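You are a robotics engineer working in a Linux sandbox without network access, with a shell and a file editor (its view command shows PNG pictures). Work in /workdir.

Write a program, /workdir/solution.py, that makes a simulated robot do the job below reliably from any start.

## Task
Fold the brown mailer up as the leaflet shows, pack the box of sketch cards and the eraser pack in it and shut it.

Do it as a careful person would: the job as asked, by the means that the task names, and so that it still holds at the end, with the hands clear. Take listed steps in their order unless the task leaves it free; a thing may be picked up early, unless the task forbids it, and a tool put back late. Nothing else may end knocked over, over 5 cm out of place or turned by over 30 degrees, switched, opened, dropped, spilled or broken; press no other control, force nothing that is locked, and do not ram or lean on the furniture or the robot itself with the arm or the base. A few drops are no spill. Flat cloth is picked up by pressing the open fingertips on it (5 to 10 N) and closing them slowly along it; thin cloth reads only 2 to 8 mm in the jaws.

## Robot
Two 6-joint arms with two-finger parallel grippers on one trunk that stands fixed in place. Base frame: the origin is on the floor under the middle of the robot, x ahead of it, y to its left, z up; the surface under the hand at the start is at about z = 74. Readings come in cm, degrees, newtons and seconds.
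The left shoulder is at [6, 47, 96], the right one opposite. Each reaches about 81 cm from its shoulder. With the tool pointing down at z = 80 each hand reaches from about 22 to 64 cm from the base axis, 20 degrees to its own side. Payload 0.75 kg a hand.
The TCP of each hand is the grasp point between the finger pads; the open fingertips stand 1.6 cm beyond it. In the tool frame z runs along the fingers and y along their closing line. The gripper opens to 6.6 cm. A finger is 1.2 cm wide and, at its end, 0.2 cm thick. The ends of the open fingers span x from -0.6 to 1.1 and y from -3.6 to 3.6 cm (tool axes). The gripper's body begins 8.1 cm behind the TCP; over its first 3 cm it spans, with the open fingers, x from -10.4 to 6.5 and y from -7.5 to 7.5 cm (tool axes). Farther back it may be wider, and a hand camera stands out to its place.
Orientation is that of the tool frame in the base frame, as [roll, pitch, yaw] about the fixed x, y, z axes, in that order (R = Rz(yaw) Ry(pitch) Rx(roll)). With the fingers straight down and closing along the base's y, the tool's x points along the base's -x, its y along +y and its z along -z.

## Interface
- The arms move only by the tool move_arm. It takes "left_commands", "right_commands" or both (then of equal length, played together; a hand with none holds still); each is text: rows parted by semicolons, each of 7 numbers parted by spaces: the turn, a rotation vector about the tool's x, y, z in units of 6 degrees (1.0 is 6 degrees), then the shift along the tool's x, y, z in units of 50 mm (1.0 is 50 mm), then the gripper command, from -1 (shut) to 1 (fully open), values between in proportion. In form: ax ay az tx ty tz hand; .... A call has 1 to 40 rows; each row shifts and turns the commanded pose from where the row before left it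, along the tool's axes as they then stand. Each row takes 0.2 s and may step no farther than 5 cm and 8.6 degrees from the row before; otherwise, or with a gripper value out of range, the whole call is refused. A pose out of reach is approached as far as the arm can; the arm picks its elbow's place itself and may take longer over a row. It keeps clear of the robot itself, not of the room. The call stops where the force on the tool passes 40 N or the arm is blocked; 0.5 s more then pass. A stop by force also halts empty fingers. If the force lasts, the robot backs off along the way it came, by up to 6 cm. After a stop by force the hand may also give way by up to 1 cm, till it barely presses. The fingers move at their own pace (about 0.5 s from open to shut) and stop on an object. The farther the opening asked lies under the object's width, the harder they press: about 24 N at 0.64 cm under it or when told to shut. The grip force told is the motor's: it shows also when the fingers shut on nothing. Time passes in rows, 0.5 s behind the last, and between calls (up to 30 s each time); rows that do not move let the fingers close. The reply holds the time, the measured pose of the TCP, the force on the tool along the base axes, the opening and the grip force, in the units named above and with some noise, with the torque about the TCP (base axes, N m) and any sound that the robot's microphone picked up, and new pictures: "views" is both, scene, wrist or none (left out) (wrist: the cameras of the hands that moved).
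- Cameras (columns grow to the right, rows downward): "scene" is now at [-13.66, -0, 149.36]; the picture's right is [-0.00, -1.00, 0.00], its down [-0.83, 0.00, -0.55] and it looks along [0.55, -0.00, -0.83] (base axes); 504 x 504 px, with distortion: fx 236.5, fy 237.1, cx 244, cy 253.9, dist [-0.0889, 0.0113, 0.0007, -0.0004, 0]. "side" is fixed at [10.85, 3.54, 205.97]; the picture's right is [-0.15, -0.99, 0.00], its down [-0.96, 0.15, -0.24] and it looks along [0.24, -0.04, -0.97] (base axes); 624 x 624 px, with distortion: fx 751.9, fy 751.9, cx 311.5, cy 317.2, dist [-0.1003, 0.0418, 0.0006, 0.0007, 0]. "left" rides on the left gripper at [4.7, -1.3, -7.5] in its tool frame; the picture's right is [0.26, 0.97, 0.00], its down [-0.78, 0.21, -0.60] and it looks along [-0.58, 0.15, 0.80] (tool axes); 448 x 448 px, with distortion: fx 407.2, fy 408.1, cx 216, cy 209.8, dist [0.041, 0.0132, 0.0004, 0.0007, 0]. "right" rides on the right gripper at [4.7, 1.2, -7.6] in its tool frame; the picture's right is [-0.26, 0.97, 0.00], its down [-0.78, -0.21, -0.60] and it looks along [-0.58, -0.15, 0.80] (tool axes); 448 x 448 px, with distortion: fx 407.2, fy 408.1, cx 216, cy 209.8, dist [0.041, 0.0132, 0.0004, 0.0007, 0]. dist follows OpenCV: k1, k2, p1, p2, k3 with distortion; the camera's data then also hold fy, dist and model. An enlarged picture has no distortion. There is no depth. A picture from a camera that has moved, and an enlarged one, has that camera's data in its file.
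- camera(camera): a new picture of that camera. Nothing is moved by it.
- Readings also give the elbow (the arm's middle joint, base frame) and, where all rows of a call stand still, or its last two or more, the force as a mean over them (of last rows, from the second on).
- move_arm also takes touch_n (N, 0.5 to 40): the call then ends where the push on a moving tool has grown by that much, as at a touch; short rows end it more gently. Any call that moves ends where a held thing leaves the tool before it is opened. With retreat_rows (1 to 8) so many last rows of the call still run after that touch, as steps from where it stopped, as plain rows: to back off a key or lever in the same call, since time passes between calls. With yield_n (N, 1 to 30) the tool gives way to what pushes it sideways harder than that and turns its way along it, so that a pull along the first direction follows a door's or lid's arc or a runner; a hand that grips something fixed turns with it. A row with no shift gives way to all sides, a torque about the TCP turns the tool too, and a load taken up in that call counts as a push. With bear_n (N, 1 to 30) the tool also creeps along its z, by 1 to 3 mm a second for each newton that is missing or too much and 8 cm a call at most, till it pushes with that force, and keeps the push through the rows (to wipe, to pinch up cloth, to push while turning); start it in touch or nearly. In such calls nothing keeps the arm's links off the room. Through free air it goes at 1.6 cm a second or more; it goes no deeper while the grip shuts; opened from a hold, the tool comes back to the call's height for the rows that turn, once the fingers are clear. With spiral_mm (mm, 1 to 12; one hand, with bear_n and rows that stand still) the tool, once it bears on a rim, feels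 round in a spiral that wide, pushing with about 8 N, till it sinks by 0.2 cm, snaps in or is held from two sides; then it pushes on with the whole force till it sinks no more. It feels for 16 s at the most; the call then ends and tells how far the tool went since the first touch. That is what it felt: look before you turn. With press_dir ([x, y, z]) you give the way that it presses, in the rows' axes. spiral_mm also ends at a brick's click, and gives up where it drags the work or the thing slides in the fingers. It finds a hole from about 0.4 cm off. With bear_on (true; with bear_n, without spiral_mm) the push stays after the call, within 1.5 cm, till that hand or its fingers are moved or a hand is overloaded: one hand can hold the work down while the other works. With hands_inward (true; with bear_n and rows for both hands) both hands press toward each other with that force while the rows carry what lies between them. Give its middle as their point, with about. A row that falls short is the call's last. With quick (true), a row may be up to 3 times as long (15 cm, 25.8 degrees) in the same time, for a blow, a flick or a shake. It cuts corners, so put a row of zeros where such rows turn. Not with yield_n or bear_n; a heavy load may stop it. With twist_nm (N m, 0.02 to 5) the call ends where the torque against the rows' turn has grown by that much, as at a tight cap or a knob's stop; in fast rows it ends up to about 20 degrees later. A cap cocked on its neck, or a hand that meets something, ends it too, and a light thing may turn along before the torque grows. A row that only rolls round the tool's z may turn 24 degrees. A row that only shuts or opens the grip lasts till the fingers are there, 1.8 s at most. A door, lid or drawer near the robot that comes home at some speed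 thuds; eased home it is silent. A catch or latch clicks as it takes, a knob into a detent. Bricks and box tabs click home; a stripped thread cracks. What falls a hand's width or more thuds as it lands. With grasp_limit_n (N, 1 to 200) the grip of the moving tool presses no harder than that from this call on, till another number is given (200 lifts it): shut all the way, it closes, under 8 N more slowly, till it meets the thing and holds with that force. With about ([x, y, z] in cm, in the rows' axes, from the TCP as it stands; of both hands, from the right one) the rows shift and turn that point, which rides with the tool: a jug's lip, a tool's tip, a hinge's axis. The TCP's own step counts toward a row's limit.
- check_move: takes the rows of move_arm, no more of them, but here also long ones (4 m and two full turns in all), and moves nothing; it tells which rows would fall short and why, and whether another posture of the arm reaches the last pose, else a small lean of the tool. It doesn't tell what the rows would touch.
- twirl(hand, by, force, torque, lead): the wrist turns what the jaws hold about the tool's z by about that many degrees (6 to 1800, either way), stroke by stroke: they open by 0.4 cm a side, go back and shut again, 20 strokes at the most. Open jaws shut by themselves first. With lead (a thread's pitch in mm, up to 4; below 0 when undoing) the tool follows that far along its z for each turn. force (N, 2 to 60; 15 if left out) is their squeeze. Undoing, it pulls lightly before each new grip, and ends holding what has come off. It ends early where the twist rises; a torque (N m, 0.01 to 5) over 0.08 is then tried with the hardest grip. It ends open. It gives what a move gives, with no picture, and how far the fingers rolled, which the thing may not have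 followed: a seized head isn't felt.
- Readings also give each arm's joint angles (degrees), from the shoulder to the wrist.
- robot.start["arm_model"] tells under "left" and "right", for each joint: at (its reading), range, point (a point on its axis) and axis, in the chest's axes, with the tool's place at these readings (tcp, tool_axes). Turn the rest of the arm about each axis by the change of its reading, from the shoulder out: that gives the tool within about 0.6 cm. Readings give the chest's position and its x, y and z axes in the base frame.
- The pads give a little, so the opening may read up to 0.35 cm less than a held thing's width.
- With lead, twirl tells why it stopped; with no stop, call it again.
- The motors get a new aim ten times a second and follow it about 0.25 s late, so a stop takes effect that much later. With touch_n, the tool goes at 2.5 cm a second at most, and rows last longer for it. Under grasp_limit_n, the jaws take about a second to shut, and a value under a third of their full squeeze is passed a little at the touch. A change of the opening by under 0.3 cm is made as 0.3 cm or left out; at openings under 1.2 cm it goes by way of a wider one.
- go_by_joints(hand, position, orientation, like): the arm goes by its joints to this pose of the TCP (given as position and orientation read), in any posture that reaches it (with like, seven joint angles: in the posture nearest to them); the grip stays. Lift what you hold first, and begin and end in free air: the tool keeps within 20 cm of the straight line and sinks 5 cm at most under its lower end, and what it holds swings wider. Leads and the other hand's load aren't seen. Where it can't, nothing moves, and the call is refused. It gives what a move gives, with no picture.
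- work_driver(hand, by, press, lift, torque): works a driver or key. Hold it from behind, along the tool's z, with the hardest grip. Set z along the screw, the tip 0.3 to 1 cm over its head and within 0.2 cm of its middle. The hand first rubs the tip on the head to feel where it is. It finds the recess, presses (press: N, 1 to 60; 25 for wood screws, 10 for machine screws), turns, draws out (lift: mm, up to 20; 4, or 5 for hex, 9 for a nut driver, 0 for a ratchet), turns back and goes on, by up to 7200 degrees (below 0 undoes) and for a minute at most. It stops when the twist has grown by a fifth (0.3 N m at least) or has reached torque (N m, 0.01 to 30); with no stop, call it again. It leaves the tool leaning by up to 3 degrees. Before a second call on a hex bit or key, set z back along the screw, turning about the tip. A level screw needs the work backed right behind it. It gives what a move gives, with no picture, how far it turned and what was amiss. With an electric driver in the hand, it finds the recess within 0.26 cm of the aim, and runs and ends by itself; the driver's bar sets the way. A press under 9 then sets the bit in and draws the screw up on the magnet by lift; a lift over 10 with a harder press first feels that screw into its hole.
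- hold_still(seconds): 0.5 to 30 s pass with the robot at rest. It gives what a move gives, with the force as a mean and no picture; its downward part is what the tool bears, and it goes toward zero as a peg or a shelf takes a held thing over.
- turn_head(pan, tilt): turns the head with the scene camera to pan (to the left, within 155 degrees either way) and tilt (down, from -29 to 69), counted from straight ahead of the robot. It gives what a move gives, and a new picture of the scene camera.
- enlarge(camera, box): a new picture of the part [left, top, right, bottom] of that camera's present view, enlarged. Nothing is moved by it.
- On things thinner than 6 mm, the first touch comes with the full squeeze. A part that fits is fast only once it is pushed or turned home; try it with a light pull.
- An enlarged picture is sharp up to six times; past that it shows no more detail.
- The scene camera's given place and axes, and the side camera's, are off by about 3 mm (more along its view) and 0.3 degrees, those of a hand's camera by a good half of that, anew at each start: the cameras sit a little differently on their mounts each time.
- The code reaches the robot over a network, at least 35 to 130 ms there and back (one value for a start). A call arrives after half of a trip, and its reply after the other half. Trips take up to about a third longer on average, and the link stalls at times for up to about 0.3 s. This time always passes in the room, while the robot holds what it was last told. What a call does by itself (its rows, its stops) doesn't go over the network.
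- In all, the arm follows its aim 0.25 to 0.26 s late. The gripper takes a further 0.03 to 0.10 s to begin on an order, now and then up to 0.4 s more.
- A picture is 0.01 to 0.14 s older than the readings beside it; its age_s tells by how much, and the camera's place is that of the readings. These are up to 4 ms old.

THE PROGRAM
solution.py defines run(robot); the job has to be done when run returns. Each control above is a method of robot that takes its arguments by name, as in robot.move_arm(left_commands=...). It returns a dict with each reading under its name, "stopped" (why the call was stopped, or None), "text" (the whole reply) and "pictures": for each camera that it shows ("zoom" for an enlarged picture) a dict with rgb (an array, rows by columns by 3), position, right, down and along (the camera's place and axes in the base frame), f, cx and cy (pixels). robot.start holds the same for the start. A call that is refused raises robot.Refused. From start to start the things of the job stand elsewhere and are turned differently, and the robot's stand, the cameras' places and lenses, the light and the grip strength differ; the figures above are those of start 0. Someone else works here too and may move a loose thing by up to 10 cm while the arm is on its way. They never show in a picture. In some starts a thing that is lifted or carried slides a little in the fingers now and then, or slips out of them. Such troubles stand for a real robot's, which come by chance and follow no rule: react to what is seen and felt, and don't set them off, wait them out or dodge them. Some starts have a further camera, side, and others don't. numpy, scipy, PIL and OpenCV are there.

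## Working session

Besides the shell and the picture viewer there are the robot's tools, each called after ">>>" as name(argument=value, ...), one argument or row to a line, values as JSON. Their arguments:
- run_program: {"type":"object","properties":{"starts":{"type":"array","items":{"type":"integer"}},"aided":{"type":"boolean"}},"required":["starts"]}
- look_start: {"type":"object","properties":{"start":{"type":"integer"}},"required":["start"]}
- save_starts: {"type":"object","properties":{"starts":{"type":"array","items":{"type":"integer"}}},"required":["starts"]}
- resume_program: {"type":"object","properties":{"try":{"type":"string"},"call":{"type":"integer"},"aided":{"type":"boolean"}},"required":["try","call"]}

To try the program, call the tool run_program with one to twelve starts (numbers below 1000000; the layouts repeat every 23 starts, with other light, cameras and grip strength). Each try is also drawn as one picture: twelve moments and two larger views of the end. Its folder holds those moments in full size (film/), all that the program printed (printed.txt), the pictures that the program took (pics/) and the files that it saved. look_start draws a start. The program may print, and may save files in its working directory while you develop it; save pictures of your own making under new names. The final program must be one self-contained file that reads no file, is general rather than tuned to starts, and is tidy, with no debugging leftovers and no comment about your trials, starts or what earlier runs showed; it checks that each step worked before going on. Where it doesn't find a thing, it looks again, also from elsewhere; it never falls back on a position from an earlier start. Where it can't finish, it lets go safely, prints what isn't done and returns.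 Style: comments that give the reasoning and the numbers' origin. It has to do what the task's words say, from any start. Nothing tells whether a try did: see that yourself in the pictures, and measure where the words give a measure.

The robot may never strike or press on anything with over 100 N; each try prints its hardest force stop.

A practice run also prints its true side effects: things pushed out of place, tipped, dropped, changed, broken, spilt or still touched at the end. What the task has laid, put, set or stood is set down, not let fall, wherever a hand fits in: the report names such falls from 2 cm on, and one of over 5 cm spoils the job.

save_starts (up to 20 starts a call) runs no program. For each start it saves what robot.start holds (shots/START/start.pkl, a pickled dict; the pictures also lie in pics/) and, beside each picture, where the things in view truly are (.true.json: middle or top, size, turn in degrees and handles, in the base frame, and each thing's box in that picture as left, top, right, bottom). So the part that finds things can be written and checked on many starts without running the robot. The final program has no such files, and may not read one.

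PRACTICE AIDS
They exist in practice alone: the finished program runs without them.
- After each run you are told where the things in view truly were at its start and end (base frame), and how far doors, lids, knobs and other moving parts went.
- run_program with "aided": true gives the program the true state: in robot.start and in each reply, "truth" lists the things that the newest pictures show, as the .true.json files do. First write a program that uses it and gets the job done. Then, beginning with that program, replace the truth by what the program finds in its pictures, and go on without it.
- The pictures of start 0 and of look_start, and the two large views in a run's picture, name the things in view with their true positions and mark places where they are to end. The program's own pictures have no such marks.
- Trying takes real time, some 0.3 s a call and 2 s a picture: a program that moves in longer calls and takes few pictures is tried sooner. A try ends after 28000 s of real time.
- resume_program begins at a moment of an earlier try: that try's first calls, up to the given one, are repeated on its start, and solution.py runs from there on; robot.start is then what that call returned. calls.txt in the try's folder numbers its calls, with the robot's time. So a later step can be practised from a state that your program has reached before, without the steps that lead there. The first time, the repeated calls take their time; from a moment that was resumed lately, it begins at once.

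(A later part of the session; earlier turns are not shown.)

```bash
cd /workdir && wc -l src/*.py && cat src/a_geom.py src/b_model.py src/c_arm.py
```

```text
   102 src/a_geom.py
    79 src/b_model.py
   247 src/c_arm.py
   222 src/d_vision.py
   217 src/d_w_fit.py
   213 src/e_setup.py
   175 src/f_sight.py
   288 src/g_fold.py
   214 src/h_pack.py
   158 src/i_lid.py
   140 src/j_job.py
    12 src/z_run.py
  2067 total
"""Fold the brown mailer as its leaflet shows, pack the sketch cards and the eraser pack, and shut it.

The program keeps a model of the mailer: its pose on the table and the angle of each crease. Every
motion is worked out from that model, and after every step the model is fitted to a new picture; a
step is repeated till the picture shows it done. The arms and cameras are first calibrated on the
flat blank. Heights, leans and grips of the hands are chosen so that the hand's body, its cameras and
its wrist clear the table and the other panels, within the ranges of the joints.
"""

import contextlib
import re
from functools import partial

import cv2
import numpy as np
from scipy.optimize import least_squares
from scipy.spatial.transform import Rotation

LEFT, RIGHT = 1, -1                     # a side is the sign of y (or v) on it
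SIDES = (LEFT, RIGHT)
NAME = {LEFT: "left", RIGHT: "right"}
X, Y, Z = np.eye(3)
TABLE = 74.0                            # height of the table top
PLATE_X, PLATE_TOP = 18.3, 82.2         # the front edge of the robot's own plate, which the arms stand on


class Trouble(Exception):
    """A step did not work; the text says what is not done."""


# ---------------------------------------------------------------------------
# Geometry (cm and degrees; poses are 4 x 4 matrices)
# ---------------------------------------------------------------------------

def sin(a):
    return np.sin(np.radians(a))


def cos(a):
    return np.cos(np.radians(a))


def norm(v):
    return float(np.linalg.norm(v))


def unit(v):
    return np.asarray(v, float) / norm(v)


def turn(axis, degrees):
    return cv2.Rodrigues(unit(axis) * np.radians(degrees))[0]


def turn_vector(R):
    """The rotation vector of R, in degrees."""
    return np.degrees(Rotation.from_matrix(R).as_rotvec())


def pose(p, R=np.eye(3)):
    T = np.eye(4)
    T[:3, :3], T[:3, 3] = R, p
    return T


def inv(T):
    return pose(-T[:3, :3].T @ T[:3, 3], T[:3, :3].T)


def apply(T, points):
    return np.asarray(points, float) @ T[:3, :3].T + T[:3, 3]


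def about(point, R):
    """The motion that turns by R about a point."""
    return pose(point - R @ np.asarray(point, float), R)


def nudge(x, centre=np.zeros(3)):
    """A shift x[:3] with a turn by the rotation vector x[3:6] about centre."""
    R = cv2.Rodrigues(np.radians(np.asarray(x[3:6], float)))[0]
    return pose(x[:3] + centre - R @ centre, R)


def flat_pose(x, y, z, yaw):
    return pose([x, y, z], turn(Z, yaw))


def yaw_of(T):
    return float(np.degrees(np.arctan2(T[1, 0], T[0, 0])))


def shares(count):
    """The ends of count equal parts of the way from 0 to 1."""
    return (np.arange(count) + 1) / count


def between(A, B, f):
    R = cv2.Rodrigues(np.radians(turn_vector(A[:3, :3].T @ B[:3, :3])) * f)[0]
    return pose(A[:3, 3] + (B[:3, 3] - A[:3, 3]) * f, A[:3, :3] @ R)


# ---------------------------------------------------------------------------
# The mailer. Its frame lies on the table under the middle of the floor:
# u from the front wall to the lid, v to the left, w up. The outline was
# measured in an enlarged picture of the flat blank, to about 0.3 mm.
# ---------------------------------------------------------------------------

CARD = 0.25             # thickness of the board
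HALF_U = 5.9            # middle of the floor to the front and back creases
HALF_V = 9.3            # middle of the floor to the side creases
EAR_V = 9.0             # the ears' creases
WING_V = 8.27           # the lid wings' creases
TUCK_U = 22.65          # the tuck flap's crease
RIM_TOP = 5.6           # height of a finished side wall


class Panel:
    def __init__(self, parent, hinge, axis, outline):
        self.parent = parent
        self.hinge = np.array([*hinge, CARD / 2])
        self.axis = np.array(axis, float)       # positive angles fold the panel in
        self.outline = np.array(outline, float)


def make_panels():
    """Panels by name, each after its parent; those of one side as (name, side)."""
    def both_v(half):
        return half + [(u, -v) for u, v in half[::-1]]

    def both_u(half):
        return half + [(-u, v) for u, v in half[::-1]]

    panels = {
        "floor": Panel(None, (0, 0), Z, both_v([(-HALF_U, HALF_V), (HALF_U, HALF_V)])),
        "front": Panel("floor", (-HALF_U, 0), Y, both_v(
            [(-5.9, 9.0), (-11.2, 9.0), (-11.2, 1.1), (-10.65, 0.95), (-10.25, 0.55), (-10.1, 0.01)])),
        "back": Panel("floor", (HALF_U, 0), -Y, both_v([(5.9, 9.0), (11.2, 9.0)])),
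        "lid": Panel("back", (11.2, 0), -Y, both_v([(11.2, 8.27), (22.65, 8.27)])),
        "tuck": Panel("lid", (22.65, 0), -Y, both_v(
            [(22.65, 7.73), (25.14, 7.73), (25.95, 7.56), (26.67, 7.1), (27.15, 6.4), (27.33, 5.52)])),
    }
    ear = [(6.2, 9.0), (6.2, 14.02), (6.57, 14.42), (9.4, 14.42), (10.8, 11.97), (11.0, 9.0)]
    for s in SIDES:
        for name, parent, crease, outline in (
                ("outer", "floor", HALF_V, both_u([(5.9, 9.3), (6.06, 9.9), (6.06, 14.65)])),
                ("rim", ("outer", s), 14.65, both_u([(5.62, 14.65), (5.62, 15.3)])),
                ("inner", ("rim", s), 15.3, both_u(
                    [(5.62, 15.3), (5.33, 20.35), (4.3, 20.35), (4.05, 20.66), (2.15, 20.66), (1.9, 20.35)])),
                ("front ear", "front", EAR_V, [(-u, v) for u, v in ear]),
                ("back ear", "back", EAR_V, ear),
                ("wing", "lid", WING_V,
                 [(11.45, 8.27), (11.58, 8.9), (11.97, 9.62), (12.64, 10.36), (13.7, 11.18), (14.9, 11.9),
                  (16.3, 12.56), (20.43, 12.56), (22.0, 8.27)])):
            panels[name, s] = Panel(parent, (0, s * crease), s * X, np.array(outline) * [1, s])
    return panels


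PANELS = make_panels()
SLOTS = [np.array([(1.87, 8.43), (4.3, 8.43), (4.3, 8.89), (1.87, 8.89)]) * [a, b]
         for a in (1, -1) for b in (1, -1)]


def panel_frames(angles):
    """For each panel, the motion from where it lies in the flat blank to where it is folded."""
    frames = {}
    for name, panel in PANELS.items():
        frames[name] = np.eye(4) if panel.parent is None else \
            frames[panel.parent] @ about(panel.hinge, turn(panel.axis, angles.get(name, 0.0)))
    return frames


def folded(name, angles, u, v, above=0.0):
    """Where a point of a panel lies when folded; above counts from the middle of the board."""
    return apply(panel_frames(angles)[name], [u, v, CARD / 2 + above])


def lift(outline, w):
    return np.c_[outline, np.full(len(outline), w)]


# ---------------------------------------------------------------------------
# The arms
# ---------------------------------------------------------------------------

TIP = pose([0.25, 0.0, 1.55])   # the middle of the fingertips, in the tool frame
OPEN = 6.6
DOWN = np.diag([-1.0, 1.0, -1.0])
# Measured on the arms: friction leaves each joint so many degrees behind its aim,
# the arm's weight puts it off by so many more, and it gives one radian to so many N m.
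JOINT_LAG = np.array([0.28, 0.66, 0.45, 0.13, 0.12, 0.35])
JOINT_SAG = np.array([0.0, -0.6, 0.1, 0.0, -0.3, 0.0])
JOINT_STIFFNESS = np.array([65, 230, 220, 20, 95, 8])


def aim(side, out=0.0, back=0.0, spin=0.0):
    """A hand's orientation, mirrored for the right hand.

    From fingers down and closing along v, the hand spins about the vertical
    (at -90 the fingers close along u and the hand camera looks inward). Then
    the wrist leans back (to +u) and out (to the hand's own side).
    """
    return turn(X, -side * out) @ turn(Y, back) @ turn(Z, side * spin) @ DOWN


def mirrored(side, T):
    """The pose for either hand that matches the left hand's pose T."""
    return np.diag([1, side, 1, 1]) @ T @ np.diag([1, side, 1, 1])


def shifted(T, by):
    return pose(by) @ T


class Hand:
    """One arm. Its poses are those of the fingertips' middle, where they truly are."""

    def __init__(self, side, start):
        self.side, self.name = side, NAME[side]
        model = start["arm_model"][self.name]
        chest = pose(start["chest position"], np.array(start["chest axes"]).T)
        # The model lists seven joints, of which one has no axis.
        self.real = [k for k, axis in enumerate(model["axis"]) if norm(axis) > 0.5]
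        self.at = np.array(model["at"])[self.real]
        self.limits = np.array(model["range"])[self.real]
        self.points = apply(chest, model["point"])[self.real]
        self.axes = np.array([unit(model["axis"][k]) for k in self.real]) @ chest[:3, :3].T
        tool = Rotation.from_matrix(np.array(model["tool_axes"]).T).as_matrix()
        self.home = chest @ pose(model["tcp"], tool) @ TIP
        self.offsets = np.zeros(6)      # true joint angles minus their readings
        self.mount = np.eye(4)          # the hand camera's true pose in the frame of its given one
        self.opening = start[self.name + "_opening"]
        self.sag = JOINT_SAG.copy()
        self.read(start)
        self.adopt(self.forward(self.q_read + self.sag))

    def forward(self, q, jacobian=False):
        T, axes, points = np.eye(4), [], []
        for axis, point, angle in zip(self.axes, self.points, q - self.at):
            axes.append(T[:3, :3] @ axis)
            points.append(apply(T, point))
            T = T @ about(point, turn(axis, angle))
        T = T @ self.home
        if not jacobian:
            return T
        return T, np.vstack([np.cross(axes, T[:3, 3] - np.array(points)).T, np.array(axes).T])

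    def inverse(self, goal, q):
        """The joint angles near q that reach goal, or come closest (damped Newton steps)."""
        weight = np.array([1, 1, 1, 20, 20, 20])        # a radian counts as the hand's length
        for _ in range(60):
            T, J = self.forward(q, True)
            miss = weight * np.r_[goal[:3, 3] - T[:3, 3], np.radians(turn_vector(goal[:3, :3] @ T[:3, :3].T))]
            if norm(miss) < 1e-3:
                break
            J = J * weight[:, None]
            step = np.linalg.solve(J.T @ J + (0.02 + norm(miss)) * np.eye(6), J.T @ miss)
            q = q + np.degrees(step) * min(1.0, 0.3 / np.abs(step).max())
        return q

    def posture(self, goal):
        """The joint angles for goal that lie within the joints' ranges, with the wrist bent down."""
        q = self.q_goal + self.offsets
        for f in shares(4):
            q = self.inverse(between(self.goal, goal, f), q)
        if q[4] < 0:
            q = q * [1, 1, 1, 1, -1, 1] + [0, 0, 0, 180, 0, 180]
        return self.inverse(goal, (q + 180) % 360 - 180)

    def swing(self, goal):
        """Waypoints to goal, on a straight line, that turn the hand the way round that its joints allow."""
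        start, first, last = self.goal, self.q_goal + self.offsets, self.posture(goal)
        count = int(np.abs(last - first).max() / 25) + 1
        return [pose(between(start, goal, f)[:3, 3], self.forward(first + (last - first) * f)[:3, :3])
                for f in shares(count)]

    def read(self, reply):
        R = Rotation.from_euler("xyz", reply[self.name + "_orientation"], degrees=True).as_matrix()
        self.reading = pose(reply[self.name + "_position"], R) @ TIP
        # The pose is given more finely than the joint angles.
        self.q_read = self.inverse(self.reading, np.array(reply[self.name + "_joint angles"])[self.real])
        self.width = reply[self.name + "_opening"]
        self.force = np.array(reply[self.name + "_force"])

    def adopt(self, sent):
        """Go on from the present pose; sent is the pose that the robot takes for commanded."""
        self.sent, self.q_goal = sent, self.q_read
        self.way, self.push = np.zeros(6), np.zeros(3)

    @property
    def now(self):
        return self.forward(self.q_read + self.offsets)

    @property
    def goal(self):
        return self.forward(self.q_goal + self.offsets)

    @property
    def lag(self):
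        """From where the fingertips are to where they are meant to be."""
        return self.goal[:3, 3] - self.now[:3, 3]

    def command(self, goal, opening, push):
        """The pose to ask for, so that the fingertips get to goal and push with a force there.

        Each joint is aimed ahead by its friction, its sag and its share of the push.
        """
        q = self.inverse(goal, self.q_goal + self.offsets) - self.offsets
        self.way = np.clip(self.way + (q - self.q_goal) / 0.1, -1, 1)       # the way each joint last turned
        torques = push @ self.forward(q + self.offsets, True)[1][:3] / 100
        self.q_goal, self.opening, self.push = q, opening, push
        return self.forward(q + self.sag + JOINT_LAG * self.way + np.degrees(torques / JOINT_STIFFNESS))


def row(A, B, opening):
    """The row of move_arm that takes the fingertips from A to B."""
    step = TIP @ inv(A) @ B @ inv(TIP)
    return [*turn_vector(step[:3, :3]) / 6, *step[:3, 3] / 5, np.clip(2 * opening / OPEN - 1, -1, 1)]


def split(starts, aims):
    """Add aims (for each hand a pose and an opening) in between, as a row may span 5 cm and 8.6 degrees."""
    parted = []
    for ends in aims:
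        rows = [row(A, *end) for A, end in zip(starts, ends)]
        parts = 1 + int(max(max(norm(r[:3]) / 1.4, norm(r[3:6]) / 0.97) for r in rows))
        parted += [[(between(A, B, f), opening) for A, (B, opening) in zip(starts, ends)] for f in shares(parts)]
        starts = [B for B, _ in ends]
    return parted


def finger(T, opening, way):
    """The hand's pose that puts one finger, the one on the side of the direction way, at T."""
    return T @ pose([0, -np.sign(T[:3, 1] @ way) * opening / 2, 0])


class Arms:
    """Both arms, moved together."""

    def __init__(self, robot):
        self.robot = robot
        self.hands = {s: Hand(s, robot.start) for s in SIDES}
        self.carrying = None            # the side of a hand that carries a thing

    def __getitem__(self, side):
        return self.hands[side]

    def move(self, paths, grip=None, push=None, speed=3.5, rest=0, free=False, **options):
        """Move the hands through their waypoints together, by up to speed cm a row.

        paths gives each moving side a pose or a list of them. grip gives sides the
        opening, and push the force that they are to exert, as one value or one for
        each waypoint; both last till they are changed. After a move that ends free,
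        what is left of the miss is taken for sag.
        """
        def listed(value):
            return value if isinstance(value, list) else [value]

        grip, push = grip or {}, push or {}
        sides = [s for s in SIDES if s in paths or s in grip or s in push]
        tracks = {s: [[self[s].goal] + listed(paths.get(s, [])), [self[s].push] + listed(push.get(s, [])),
                      [self[s].opening] + listed(grip.get(s, []))] for s in sides}
        rows = {s: [] for s in sides}
        for k in range(max(2, *(len(p) for s in sides for p in tracks[s])) - 1):
            ends = {s: [p[min(i, len(p) - 1)] for p in tracks[s] for i in (k, k + 1)] for s in sides}
            # A row takes at most 6 N more push, 2.5 cm of the jaws' way (their own pace) and 6.5 degrees of turn.
            count = max(max(norm(B[:3, 3] - A[:3, 3]) / speed, norm(G - F) / 6, abs(b - a) / 2.5,
                            norm(turn_vector(A[:3, :3].T @ B[:3, :3])) / min(6.5, 8 * speed))
                        for A, B, F, G, a, b in ends.values())
            count = max(1, int(np.ceil(count - 1e-6)))
            for s, (A, B, F, G, a, b) in ends.items():
                rows[s] += [(between(A, B, f), a + (b - a) * f, F + (G - F) * f) for f in shares(count)]
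        reply = self.play({s: r + r[-1:] * (rest + free) for s, r in rows.items()}, options)
        for s in sides if free else ():
            self[s].sag = self[s].sag + 0.4 * np.clip(self[s].q_goal - self[s].q_read, -0.6, 0.6)
        return reply

    def play(self, stages, options):
        """Send stages (pose, opening, push) as rows, 40 to a call."""
        sides = list(stages)
        aims = [[(self[s].command(*stage[k]), stage[k][1]) for k, s in enumerate(sides)]
                for stage in zip(*stages.values())]
        for _ in range(60):
            aims = split([self[s].sent for s in sides], aims)
            batch, commands = aims[:40], {}
            for k, s in enumerate(sides):
                starts = [self[s].sent] + [r[k][0] for r in batch]
                commands[NAME[s] + "_commands"] = "; ".join(
                    " ".join("%.5f" % n for n in row(A, *r[k])) for A, r in zip(starts, batch))
            try:
                reply = self.robot.move_arm(**commands, **options)
            except self.robot.Refused as refusal:
                for s in sides:
                    self[s].adopt(self[s].sent)
                raise Trouble("a move was refused: %s" % refusal)
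            for hand in self.hands.values():
                hand.read(reply)
            why = reply["stopped"] or ""
            # Card that springs off a finger ends the call as a lost load does; the rows go on from there.
            sprung = re.match(r"stopped in row (\d+).*left the tool", why)
            for k, s in enumerate(sides):
                self[s].sent = self[s].reading if why else batch[-1][k][0]
            short = [text for key, text in reply.items() if key.startswith(("left hand", "right hand"))]
            if short or why and (self.carrying or not sprung):
                for s in sides:
                    self[s].adopt(self[s].reading)
                raise Trouble("a move was cut short: %s" % (why or short[0]))
            for s in set(SIDES) - set(sides) if sprung else ():
                self.renew_hold(s)
            aims = aims[int(sprung.group(1)) - 1 if sprung else 40:]
            if not aims:
                return reply
        raise Trouble("a move was stopped again and again")

    def renew_hold(self, side):
        """A stop may also take the push off a hand that stands still; a firm one shows above the joints' friction."""
        hand, push = self[side], self[side].push
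        if norm(push) > 10 and -hand.force @ unit(push) < 0.5 * norm(push):
            hand.sent = hand.reading
            self.play({side: [(hand.goal, hand.opening, f * push) for f in shares(3)]}, {})

    def settle(self):
        """A stop may leave the commanded poses elsewhere than noted; in free air the miss shows where."""
        for hand in self.hands.values():
            if norm(hand.lag) > 0.6:
                hand.adopt(hand.forward(hand.q_read + hand.sag))
```

```bash
cd /workdir && cat src/e_setup.py src/g_fold.py
```

```text
# ---------------------------------------------------------------------------
# Getting about, and calibrating on the flat blank
# ---------------------------------------------------------------------------

HEAD = 0                # stands for the scene camera, as a side does for a hand's camera
ENOUGH_EDGE = 80        # points on the blank's edge that make a view worth using: some 28 cm of it


class Setup:
    """What is known of the robot and the mailer, and the motions that all steps share."""

    def __init__(self, robot):
        self.robot = robot
        self.arms = Arms(robot)
        self.M = None                   # the mailer's pose
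        self.angles = {name: 0.0 for name in PANELS if name != "floor"}     # its creases' angles
        self.latched = set()            # the sides whose walls were felt to be home
        self.head_fix = np.eye(4)       # the scene camera's true pose in the frame of its given one
        self.palettes = {}              # by camera

    def place(self, side, u, v, w, R):
        """A hand pose in the mailer's frame; v counts toward the given side."""
        return self.M @ pose([u, side * v, w], R)

    def along(self, side, u, v, w):
        """A vector in the mailer's frame; v counts toward the given side."""
        return self.M[:3, :3] @ [u, side * v, w]

    def parked(self, side):
        """Here a hand hides nothing of the work from the scene camera."""
        return pose([32, side * 27, 104], aim(side, 10, 0, -60))

    def park(self, *sides):
        self.arms.move({s: self.arms[s].swing(self.parked(s)) for s in sides or SIDES})

    def leave(self, ways, **options):
        """Go by some waypoints to the parking places, without turning the hands further."""
        self.arms.move({s: way + [pose(self.parked(s)[:3, 3], way[-1][:3, :3])] for s, way in ways.items()}, **options)

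    def come(self, ways, opening):
        """Turn each hand at its parking place, then go through its waypoints, which lie in free air."""
        turns = {s: self.arms[s].swing(pose(self.parked(s)[:3, 3], ways[s][0][:3, :3])) for s in ways}
        count = max(map(len, turns.values()))
        self.arms.move({s: turns[s] + turns[s][-1:] * (count - len(turns[s])) + ways[s] for s in ways},
                       grip={s: opening for s in ways}, free=True)
        self.expect_at(*ways)
        self.expect_unmoved()

    def expect_at(self, *sides, within=1.0):
        """In free air a hand ends within 4 mm of its goal; one that is much farther off has met something."""
        for s in sides:
            if norm(self.arms[s].lag) > within:
                raise Trouble("the %s hand did not get where it was meant to" % NAME[s])

    def pinch(self, *sides):
        """Shut the fingers on a panel."""
        self.arms.move({}, grip={s: 0 for s in sides}, rest=2)
        self.expect_card(*sides)

    def expect_card(self, *sides):
        """The board reads a little thinner than it is, or thicker while it lies askew; empty fingers read 0."""
        if not all(0.1 < self.arms[s].width < 1.0 for s in sides):
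            raise Trouble("a hand has no hold of the board")

    def hold(self, side, T, opening=0.0, force=14):
        """Hold the mailer down with the fingertips at T; the friction of 14 N outweighs what folding takes."""
        self.come({side: [shifted(T, 9 * Z), shifted(T, 1.2 * Z)]}, opening)
        self.arms.move({side: [T, T]}, push={side: [0 * Z, -force * Z]}, speed=0.6)
        self.expect_at(side)

    def hold_rim(self, side, u, v):
        """Hold the box down on a side wall; the fingers come in from outside, past the wing."""
        T = self.place(side, u, v, RIM_TOP, aim(side, 20, -3, 90))
        self.come({side: [shifted(T, self.along(side, 0, 4, 6)), shifted(T, self.along(side, 0, 1, 1))]}, 0)
        self.arms.move({side: [shifted(T, 0.6 * Z), T, T]}, push={side: [0 * Z, 0 * Z, -15 * Z]}, speed=0.5)
        self.expect_at(side)

    def unhold(self, side):
        T = self.arms[side].goal
        self.leave({side: [T, shifted(T, 1.2 * Z), shifted(T, 8 * Z - 3 * T[:3, 2])]}, push={side: 0 * Z})

    def withdraw(self):
        """After a mishap: stop pushing, let go, back out and park; a hand that holds the mailer down goes last."""
        if self.arms.carrying:
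            with contextlib.suppress(Trouble):
                self.lower_load()
        for s in sorted(SIDES, key=lambda s: norm(self.arms[s].push)):
            hand = self.arms[s]
            if norm(hand.now[:3, 3] - self.parked(s)[:3, 3]) < 3:
                continue
            T, loose = hand.now, min(OPEN, hand.width + 1)
            out = T @ pose(-6 * Z)
            up = shifted(out, max(0, TABLE + 20 - out[2, 3]) * Z)       # over the open lid
            for way, grip in (([T, T], [hand.opening, loose]), (out, loose), (up, loose)):
                with contextlib.suppress(Trouble):
                    self.arms.move({s: way}, grip={s: grip}, push={s: 0 * Z}, speed=1.2, grasp_limit_n=200)
            with contextlib.suppress(Trouble):
                self.leave({s: [hand.goal]})
        self.park()
        self.arms.settle()

    def lower_load(self):
        """Lower a carried thing till it rests on something, unless it has left the fingers."""
        hand, self.arms.carrying = self.arms[self.arms.carrying], None
        while hand.width > 3 and hand.lag[2] > -0.5 and hand.goal[2, 3] > TABLE + 0.7:
            self.arms.move({hand.side: shifted(hand.goal, -0.6 * Z)}, rest=1)

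    def zoom(self, points, margin):
        """An enlarged scene picture of some points, with a margin in cm round them."""
        px = self.head.project(np.reshape(points, (-1, 3)))
        low, high = px.min(0), px.max(0)
        half = (high - low).max() / 2 + margin * self.head.f[0] / 92        # the work is some 92 cm from the camera
        half = np.clip(half, self.head.size / 12, self.head.size / 2)       # more than six times shows no more
        x, y = np.clip((low + high) / 2, half, self.head.size - half)
        box = [int(round(n)) for n in (x - half, y - half, x + half, y + half)]
        view = View(self.robot.enlarge(camera="scene", box=box)["pictures"]["zoom"])
        view.pose = view.given @ self.head_fix
        return view

    def overview(self):
        """A picture of all the table that the hands can reach."""
        return self.zoom([47, 0, TABLE], 56)

    def hand_view(self, side, reply=None):
        """The picture of a hand's camera from a reply, or a new one, with the camera's true pose."""
        hand = self.arms[side]
        reply = reply or self.robot.camera(camera=hand.name)
        view = View(reply["pictures"][hand.name])
        view.q, view.on_hand = hand.q_read, inv(hand.reading) @ view.given
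        view.pose = hand.now @ view.on_hand @ hand.mount
        return view

    def find_blank(self):
        """Clear the view and seek the flat blank's outline; where it is not seen, turn the head and look wider."""
        self.arms.move({s: shifted(self.arms[s].now, max(0, TABLE + 26 - self.arms[s].now[2, 3]) * Z) for s in SIDES},
                       grip={s: OPEN for s in SIDES})
        self.park()
        for tilt, margin in ((54, 42), (62, 56), (44, 56)):
            self.head = View(self.robot.turn_head(pan=0, tilt=tilt)["pictures"]["scene"])
            view = self.zoom([42, 0, TABLE], margin)
            card = from_above(view, Palette(view).card(view))
            self.M, score = seek(card, [outline for _, outline in OUTLINES], range(-90, 91, 3))
            if score > 0.6:
                return
        raise Trouble("the flat mailer was not found")

    def measure_blank(self):
        """Refine the flat blank's pose in a scene picture; returns the view and the edges found in it."""
        view = self.zoom(apply(self.M, [7, 0, 0]), 25)
        P, px, n = blank_edges(view, self.M, slide=15)
        if len(P) > ENOUGH_EDGE:
            fit = least_squares(lambda x: ((view.project(apply(moved(self.M, x), P)) - px) * n).sum(1), np.zeros(3),
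                                loss="cauchy")
            self.M = moved(self.M, fit.x)
        return view, (P, px, n)

    def hand_shots(self, side):
        """Views of the blank, with its edges in them, from six postures that differ as much as the work's will."""
        shots = []
        for u, v, height, out, back, spin in (
                (2, 9, 21, 8, -5, 25), (4, 6, 15, 32, -12, -25), (1, 5, 22, 5, 0, -55),
                (0, 6, 12, 15, -22, -95), (-2, 8, 17, 20, 8, -140), (2, 9, 14, 5, 20, -100)):
            R = aim(side, out, back, spin)
            look = R @ [-0.58, 0, 0.8]          # the camera's axis; it sits 4.7 beside and 9.1 behind the fingertips
            target = self.M[:3, 3] + [u, side * v, 0]
            target[1] = side * max(side * target[1], 3)
            tip = target + look * (height + 8) / look[2] - R @ [4.7, 0, -9.1]
            tip[:2] = np.clip(tip[0], 26, 44), side * np.clip(side * tip[1], 0, 20)     # short of the easel
            view = self.hand_view(side, self.arms.move({side: pose(tip, R)}, free=True, views="wrist"))
            edges = blank_edges(view, self.M, slide=70)         # a hand may truly stand 10 degrees off its reading
            if len(edges[0]) > ENOUGH_EDGE:
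                shots.append((view, edges))
        self.park(side)
        return shots

    def calibrate(self):
        """Find the arms' joint offsets and the cameras' true poses from their views of the flat blank.

        The readings alone put the fingertips up to 2 cm off; after this, hands and cameras agree to about 2 mm.
        """
        for _ in range(3):
            self.find_blank()
            self.measure_blank()
            before, shots = self.M, {s: self.hand_shots(s) for s in SIDES}
            view, edges = self.measure_blank()
            shots[HEAD] = [(view, edges)]
            unmoved = len(edges[0]) > ENOUGH_EDGE and norm(self.M - before) < 0.2
            if unmoved and min(len(shots[s]) for s in SIDES) >= 3:
                break
        else:
            raise Trouble("the cameras got no steady view of the flat mailer")
        # The unknowns: the blank's pose, the scene camera's, and for each arm six offsets and its camera's pose.
        part = {HEAD: slice(3, 9), LEFT: slice(9, 21), RIGHT: slice(21, 33)}
        # How far off each unknown is likely to be: the cameras as specified, the wrist's joints by some degrees.
        spread = np.r_[.3, .3, .6, .3, .3, .3, np.tile([1, .3, .3, 3, 3, 3, .15, .15, .4, .2, .2, .2], 2)]

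        def misses(x):
            out = [x[3:] / spread]
            for s, views in shots.items():
                y = x[part[s]]
                for view, (P, px, n) in views:
                    camera = view.given if s == HEAD else self.arms[s].forward(view.q + y[:6]) @ view.on_hand
                    seen = view.pixels(apply(inv(camera @ nudge(y[-6:])) @ moved(self.M, x), P[::2]))
                    out.append(0.3 * ((seen - px[::2]) * n[::2]).sum(1))        # neighbours share their errors
            return np.concatenate(out)

        x = least_squares(misses, least_squares(misses, np.zeros(33), max_nfev=12).x, loss="soft_l1", max_nfev=12).x
        self.M, self.head_fix = moved(self.M, x), nudge(x[part[HEAD]])
        for s in SIDES:
            self.arms[s].offsets, self.arms[s].mount = x[part[s]][:6], nudge(x[part[s]][6:])
        self.palettes = {s: Palette(max(views, key=lambda shot: len(shot[1][0]))[0]) for s, views in shots.items()}


# ---------------------------------------------------------------------------
# Folding the tray. A crease springs back to about 0.6 of the angle at which it
# was held for 12 s, so whatever is to stay upright is first bent far beyond.
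# Poses are worked out for the left side and mirrored for the right.
# ---------------------------------------------------------------------------

SET_TIME = 14           # seconds for which a crease is held
END = {"front": -1, "back": 1}      # the sign of u at each of these walls


def blend(x, table):
    """Interpolate the rows of a table by its first column."""
    table = np.array(table, float)
    return [np.interp(x, table[:, 0], column) for column in table[:, 1:].T]


def steps(a, b, size=10):
    """Angles from a to b, so close that the straight lines between them keep within 1 mm of a crease's arc."""
    return list(np.linspace(a, b, int(np.ceil(abs(b - a) / size)) + 1))


def edgewise(end, swivel):
    """A hand that pinches a flat panel from its left edge; the wrist swivels toward the given end."""
    return turn(Z, -end * swivel) @ np.array([[end, 0, 0], [0, 0, -1], [0, end, 0]])


class Fold(Sight):
    """The steps that make a tray of the blank. Each ends by noting the angles that it expects."""

    def locked(self, side):
        return side in self.latched and self.angles["outer", side] > 80

    def drag(self, goal):
        """Slide the mailer to the pose goal, with a hand pressed on each side of it."""
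        def spot(s):
            if self.locked(s):
                return pose([-2.5, s * 9.0, RIM_TOP], aim(s, 24, -5, 90))
            if self.angles["outer", s] > 12:
                return pose([-1.7, s * 4.5, CARD], aim(s, 22, -8, 90))
            return pose([4 if self.angles["back"] < 10 else 0, s * 13, CARD], aim(s, 18, 0, 0))     # under its middle

        track = [between(self.M, goal, f) for f in (0, 0.25, 0.5, 0.75, 1)]
        # Over the flat blank the hands need not turn with it.
        ways = {s: [M @ spot(s) if self.angles["front"] > 30 else pose((M @ spot(s))[:3, 3], spot(s)[:3, :3])
                    for M in track] for s in SIDES}
        above = {s: self.along(s, 0, 3 * self.locked(s), 8) for s in SIDES}
        self.come({s: [shifted(ways[s][0], above[s]), shifted(ways[s][0], above[s] / 8)] for s in SIDES}, 0)
        self.arms.move({s: ways[s][:1] * 2 for s in SIDES}, push={s: [0 * Z, -7 * Z] for s in SIDES}, speed=0.5)
        ends = {s: ways[s][-1][:3, 3] - self.arms[s].lag for s in SIDES}
        self.arms.move({s: ways[s][1:] for s in SIDES}, speed=0.8)
        for _ in range(2):          # friction holds the soft arms back
            miss = {s: np.clip(ends[s] - self.arms[s].now[:3, 3], -1.5, 1.5) * [1, 1, 0] for s in SIDES}
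            if max(map(norm, miss.values())) > 0.3:
                self.arms.move({s: shifted(self.arms[s].goal, miss[s]) for s in SIDES}, speed=0.3)
        slack = {s: shifted(self.arms[s].goal, -self.arms[s].lag * [1, 1, 0]) for s in SIDES}
        self.leave({s: [T, T, shifted(T, above[s] / 8), shifted(T, above[s])] for s, T in slack.items()},
                   push={s: [-7 * Z, 0 * Z] for s in SIDES})
        self.M = goal

    def pry_ear(self, side, name):
        """Raise a flat ear by the friction of a fingertip on its cut edge.

        Nothing gets under board that lies flat. Bent by 44 degrees, the ear's end stays about 1.4 cm up.
        """
        opening, force, top, outward = 4.2, 3.5, 44, self.along(side, 0, 1, 0)

        def at(angle, beyond=0.0):
            tip = apply(about([0, EAR_V, CARD / 2], turn(X, angle)), [END[name] * 8.0, 14.42 + beyond, 0.0])
            return finger(self.place(side, *tip, aim(side, 10 - 0.57 * angle, 0, 0)), opening, outward)

        self.hold(-side, self.place(-side, END[name] * 8.3, 6, CARD, aim(-side, 25, 0, -90)), 3.0)
        self.come({side: [shifted(at(0, 0.6), 8 * Z), shifted(at(0, 0.6), Z)]}, opening)
        self.arms.move({side: [at(0, 0.6), at(0, 0.6), at(0), at(0)]}, speed=0.3,
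                       push={side: [0 * Z, -2 * Z, -2 * Z, -force * outward]})
        angles = steps(0, top, 4)
        self.arms.move({side: [at(a) for a in angles]}, speed=0.25,
                       push={side: [self.along(side, 0, -force * cos(a), -force * sin(a)) for a in angles]})
        self.arms.move({side: [at(top), at(top, 1.0)]}, push={side: 0 * Z}, speed=0.5)
        self.leave({side: [shifted(at(top, 1.5), 6 * Z)]})
        self.unhold(-side)

    def raise_wall(self, side, name):
        """Get a finger under the ear that is pried up, pinch it, and swing the front or back wall up by it."""
        end, ear, first, peak = END[name], (name + " ear", LEFT), max(0, self.angles[name]), 135
        grasp = [3.7, 1.6]              # the fingertips' distance from the wall's crease and from the ear's

        def bend(wall):
            """The ear's angle that keeps the hand above the table."""
            return np.interp(wall, (30, 60, 90, 150), (29, 17, 2, -28))

        @noted(self, lambda wall: {name: wall, (ear[0], side): bend(wall)})
        def at(wall):
            F = panel_frames({name: wall, ear: bend(wall)})[ear]
            tip = [end * (HALF_U + grasp[0]), EAR_V + grasp[1], CARD / 2]
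            return self.M @ mirrored(side, F @ pose(tip, edgewise(end, 36)))

        @noted(self, lambda wall, angle, *more: {name: max(wall, first), (ear[0], side): angle})
        def scoop(wall, angle, u, depth, opening, under=0.0):
            """The lower finger under the ear. It rises on its way in: pushed along the table, it would jam."""
            tip = folded(ear, {name: max(wall, first), ear: angle}, end * u, EAR_V + depth, -CARD / 2 - under)
            tip[2] = max(tip[2], np.interp(depth, (4.6, 6.3), (0.6, 0.4)))
            return finger(pose(apply(self.M, tip * [1, side, 1]), at(taken)[:3, :3]), opening, -Z)

        def load(wall):
            """What the wall's crease resists with."""
            return 2.5 * self.along(side, -end * sin(wall), 0, cos(wall))

        taken = max(30, first)
        # The other hand holds the floor down, leaning away from the wall's swing, near the end of its reach.
        v, R = (0, aim(-side, 0, -30, 0)) if name == "back" else (1, aim(-side, 0, -17, 180))
        self.hold(-side, self.place(-side, -1, v + side * self.lane / 4, CARD, R), OPEN)
        start = scoop(0, 0, 8.4, 6.3, 3.5, 0.5)
        self.come({side: [shifted(start, 8 * Z), shifted(start, 0.8 * Z)]}, 3.5)
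        self.arms.move({side: [start, scoop(0, 0, 8.4, 4.6, 3.5, 0.5), scoop(0, 20, 8.5, 4.3, 3.5, 0.3),
                               scoop(0, 36, 8.7, 4.0, 3.5, 0.1), scoop(0, 38, 9.6, 1.6, 3.5, 0.1),
                               scoop(4, 36, 9.6, 1.6, 2.2), scoop(16, 33, 9.6, 1.6, 1.5),
                               scoop(30, 30, 9.6, 1.6, 1.3), at(taken)]},
                       grip={side: [3.5] * 5 + [2.2, 1.5, 1.3, 0]},
                       push={side: [0 * Z] * 5 + [load(0), load(taken)]}, speed=0.4, rest=2)
        self.expect_card(side)
        for a, b in ((taken, max(taken, 55)), (max(taken, 55), 90)):
            self.arms.move({side: [at(w) for w in steps(a, b)]}, push={side: [load(w) for w in steps(a, b)]}, speed=0.6)
            # The ear slips in the fingers while it lines up with them.
            u, v, w = apply(inv(self.M), self.arms[side].now[:3, 3]) * [end, side, 1] - [HALF_U, EAR_V, CARD / 2]
            grasp[:] = u * cos(b) + w * sin(b), v / cos(bend(b))
        self.expect_card(side)
        self.arms.move({side: at(90)}, push={side: -3 * Z})     # from here on this hand keeps the floor down itself
        self.unhold(-side)
        self.arms.move({side: [at(w) for w in steps(90, peak)]}, speed=0.6)
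        self.robot.hold_still(seconds=5)
        self.arms.move({side: [at(w) for w in steps(peak, 75)]}, speed=0.6)
        self.arms.move({side: [at(75)] * 2}, push={side: 0 * Z}, grip={side: [0, 3.5]}, rest=1)
        self.leave({side: [at(75) @ pose(-8 * Z)]})
        self.angles[name], self.angles[ear[0], side] = 72, 0

    def set_wall(self, name, goal):
        """Slide the mailer to goal by a raised wall's ears, then bend the wall so far over that it stays upright."""
        end, ear, first, peak = END[name], (name + " ear", LEFT), self.angles[name], 161
        bent, least = {s: self.angles[ear[0], s] for s in SIDES}, np.interp(first, (60, 90), (15, -10))

        def bend(side, wall):
            """The ears turn back as the wall goes down, which keeps the wrists above the table."""
            return np.interp(wall, (min(first, 95), 120, 160), (np.clip(bent[side], least, 15), -26, -44))

        @noted(self, lambda side, wall: {name: wall, **{(ear[0], s): bend(s, wall) for s in SIDES}})
        def at(side, wall):
            F = panel_frames({name: wall, ear: bend(side, wall)})[ear]
            return self.M @ mirrored(side, F @ pose([end * (HALF_U + 3.7), EAR_V + 1.3, CARD / 2], edgewise(end, 33)))

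        def swing(a, b):
            self.arms.move({s: [at(s, w) for w in steps(a, b)] for s in SIDES}, speed=0.6,
                           push={s: [-np.interp(w, (85, 110, 150), (0, 3, 6)) * Z for w in steps(a, b)] for s in SIDES})

        self.come({s: [shifted(at(s, first) @ pose(-7 * Z), 5 * Z), at(s, first) @ pose(-6 * Z)] for s in SIDES}, 3.8)
        self.arms.move({s: at(s, first) for s in SIDES}, speed=1.2)
        self.pinch(*SIDES)
        start, ways = self.M, []
        for f in shares(4):
            self.M = between(start, goal, f)
            ways.append({s: at(s, first) for s in SIDES})
        self.arms.move({s: [way[s] for way in ways] for s in SIDES}, speed=0.7)
        swing(first, peak)
        self.robot.hold_still(seconds=SET_TIME)
        swing(peak, 92)
        self.arms.move({}, grip={s: 3.5 for s in SIDES}, push={s: 0 * Z for s in SIDES}, rest=2)
        self.leave({s: [at(s, 92) @ pose(-7 * Z)] for s in SIDES})
        self.angles.update({name: 91, **{(ear[0], s): -15 for s in SIDES}})

    def hold_floor(self, side):
        """Hold the tray down from inside, leaning out of the other hand's way."""
        self.hold(side, self.place(side, -1.7, 3.2, CARD, aim(side, 22, -8, 90)))

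    def fold_ear(self, side, name):
        """Sweep an ear round with one finger and pinch it flat against its wall; it springs back to a right angle."""
        end, ear, wall = END[name], (name + " ear", LEFT), self.angles[name]

        def gap(bend):
            """The opening that keeps the other finger just outside the wall."""
            return np.interp(bend, (90, 120, 150), (4.4, 3.6, 2.3))

        @noted(self, lambda bend: {(ear[0], side): max(bend, 0)})
        def at(bend):
            height, radius, lean = blend(bend, ((60, 1.5, 4.0, 45), (140, 2.9, 2.8, 59 if name == "back" else 45)))
            tip = folded(ear, {name: wall, ear: bend}, end * (HALF_U + height), EAR_V + radius, -CARD)
            R = turn(Y, end * (90 - wall)) @ aim(LEFT, lean, 0, -90)
            return self.M @ mirrored(side, finger(pose(tip, R), gap(bend), -end * X))

        def sweep(a, b):
            bends = steps(a, b, 15)
            self.arms.move({side: [at(b) for b in bends]}, grip={side: [gap(b) for b in bends]}, speed=0.8)

        first = min(self.angles[ear[0], side], 60) - 25
        wide = shifted(at(first), self.along(side, 1.3 * end, 0, 0))        # well behind the ear's far end
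        self.come({side: [shifted(wide @ pose(-6 * Z), 5 * Z), wide @ pose(-5 * Z)]}, gap(0))
        self.arms.move({side: wide}, speed=1)
        self.expect_at(side, within=1.2)
        sweep(first, 90)
        self.expect_at(side, within=1.8)
        sweep(90, 150)
        self.expect_at(side, within=1.5)
        self.arms.move({}, grip={side: 0}, rest=3)
        sweep(150, 75)
        self.leave({side: [at(75) @ pose(-9 * Z)]})
        self.angles[ear[0], side] = 92

    def lift_side(self, side):
        """Bend a side wall up, so that it stays well clear of the table.

        The other hand tilts the blank by its front wall, to let a finger in under the edge.
        """
        other, opening, top = -side, 3.5, 85

        @noted(self, lambda angle, *more: {("outer", side): angle})
        def at(angle, beyond=0.0):
            radius, lean = blend(angle, ((0, 9.9, 42), (40, 8.8, 40), (85, 8.5, 25)))
            tip = [-3.2, HALF_V + (radius + beyond) * cos(angle), max(0.4, radius * sin(angle))]
            return finger(self.place(side, *tip, aim(side, lean, 0, 0)), opening, -Z)

        wall = self.place(other, -HALF_U - 2.7 * cos(self.angles["front"]), 2.5, 2.8, aim(other, 10, 0, 90))
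        tilted = shifted(about(wall[:3, 3], turn(self.along(side, side, 0, 0), 3)) @ wall, 1.5 * Z)
        self.come({other: [shifted(wall, 8 * Z), shifted(wall, 3.5 * Z)],
                   side: [shifted(at(0, 2.6), 8 * Z), shifted(at(0, 2.6), 2 * Z)]}, opening)
        self.arms.move({other: wall, side: at(0, 2.6)}, speed=1)
        self.pinch(other)
        self.arms.move({other: tilted}, speed=0.4)
        self.arms.move({side: at(0)}, speed=0.5)
        self.arms.move({side: [at(10), at(20)], other: wall}, push={other: [0 * Z, -6 * Z]}, speed=0.5)
        self.arms.move({side: [at(a) for a in steps(20, top)]}, speed=0.8)
        self.arms.move({side: [at(a) for a in steps(top, 30)] + [at(30) @ pose(-5 * Z)]}, speed=1.5)
        self.arms.move({}, grip={other: opening}, push={other: 0 * Z}, rest=1)
        self.leave({s: [shifted(self.arms[s].goal, 8 * Z)] for s in SIDES})
        self.angles["outer", side] = 37

    def roll_side(self, side):
        """Stand a side wall up, roll its inner half over the ears and pinch it till its tabs click in.

        The upper finger leads the inner wall round; from half way the lower one holds the outer wall upright.
        """
        def creases(wall, roll, side=LEFT):
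            rim = np.interp(roll, (0, 20, 113, 180), (0, 11, 99, 95))       # the rim's crease gives first
            return {("outer", side): wall, ("rim", side): rim, ("inner", side): roll - rim}

        def touch(wall, roll):
            return folded(("inner", LEFT), creases(wall, roll), -2.4, 15.3 + 4.1, -CARD)

        @noted(self, lambda wall, roll, *more: creases(wall, roll, side))
        def at(wall, roll, lean, twist, opening):
            T = pose(touch(wall, roll), aim(LEFT, lean, 0, twist - 180))
            return self.M @ mirrored(side, finger(T, opening, Z - Y))

        def rocked(lean):
            return self.place(side, -2.4, 8.97, 1.3, aim(side, lean, 0, 180))

        first = min(self.angles["outer", side], 60) - 12
        # Each waypoint: the wall's angle, the inner wall's roll, the hand's lean and twist, and the opening.
        way = [(a, *blend(a, ((first, 0, 50, 85, 1.3), (first + 20, 15, 48, 75, 1.3), (90, 20, 36, 40, 6.0))))
               for a in steps(first, 90)]
        for roll in steps(35, 165, 13):
            _, v, w = touch(90, roll)
            lean = np.clip(np.degrees(np.arctan2(w - 3.2, 9.5 - v)), 0, 30)
            twist = np.interp(lean, (15, 30), (0, 24))
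            way.append((90, roll, lean, twist, 6.0 if roll < 75 else min(6.2, (9.5 - v) / cos(lean) / cos(twist))))
        start = at(*way[0])
        self.latched.discard(side)
        self.hold_floor(-side)
        self.come({side: [shifted(start, self.along(side, 0, 5, 8)), shifted(start, self.along(side, 0, 4, 0))]}, 1.3)
        for part in (way[:-11], way[-11:-6], way[-6:-3], way[-3:]):
            # The lower finger has to rub down the outer wall, against about 7 N.
            self.arms.move({side: [at(*p) for p in part]}, grip={side: [p[-1] for p in part]}, speed=0.6,
                           push={side: [-np.interp(p[1], (90, 135), (0, 7)) * Z for p in part]})
            self.expect_at(side, within=3)
        self.arms.move({side: rocked(-3)}, grip={side: 2.0}, push={side: 0 * Z}, speed=0.4)
        # The tabs drag on the floor on their way to the slots: rocking the pinch with a light lift gets them on.
        for _ in range(3):
            self.arms.move({}, grip={side: 0}, rest=1)
            self.arms.move({side: rocked(5)}, push={side: 2 * Z}, speed=0.25, rest=2)
            if self.arms[side].width < 1.2:         # two walls with an ear between them
                self.latched.add(side)
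                break
            self.arms.move({side: rocked(-3)}, grip={side: self.arms[side].width + 0.3}, push={side: 0 * Z}, speed=0.4)
        self.arms.move({side: rocked(-6)}, push={side: -6 * Z}, speed=0.25, rest=2)
        self.arms.move({side: rocked(0)}, grip={side: 1.6}, push={side: 0 * Z}, rest=2)
        self.arms.move({}, grip={side: 3}, rest=1)
        self.leave({side: [rocked(0) @ pose(-10 * Z)]})
        self.unhold(-side)
        self.angles.update({("outer", side): 89.5, ("rim", side): 84, ("inner", side): 95})
```

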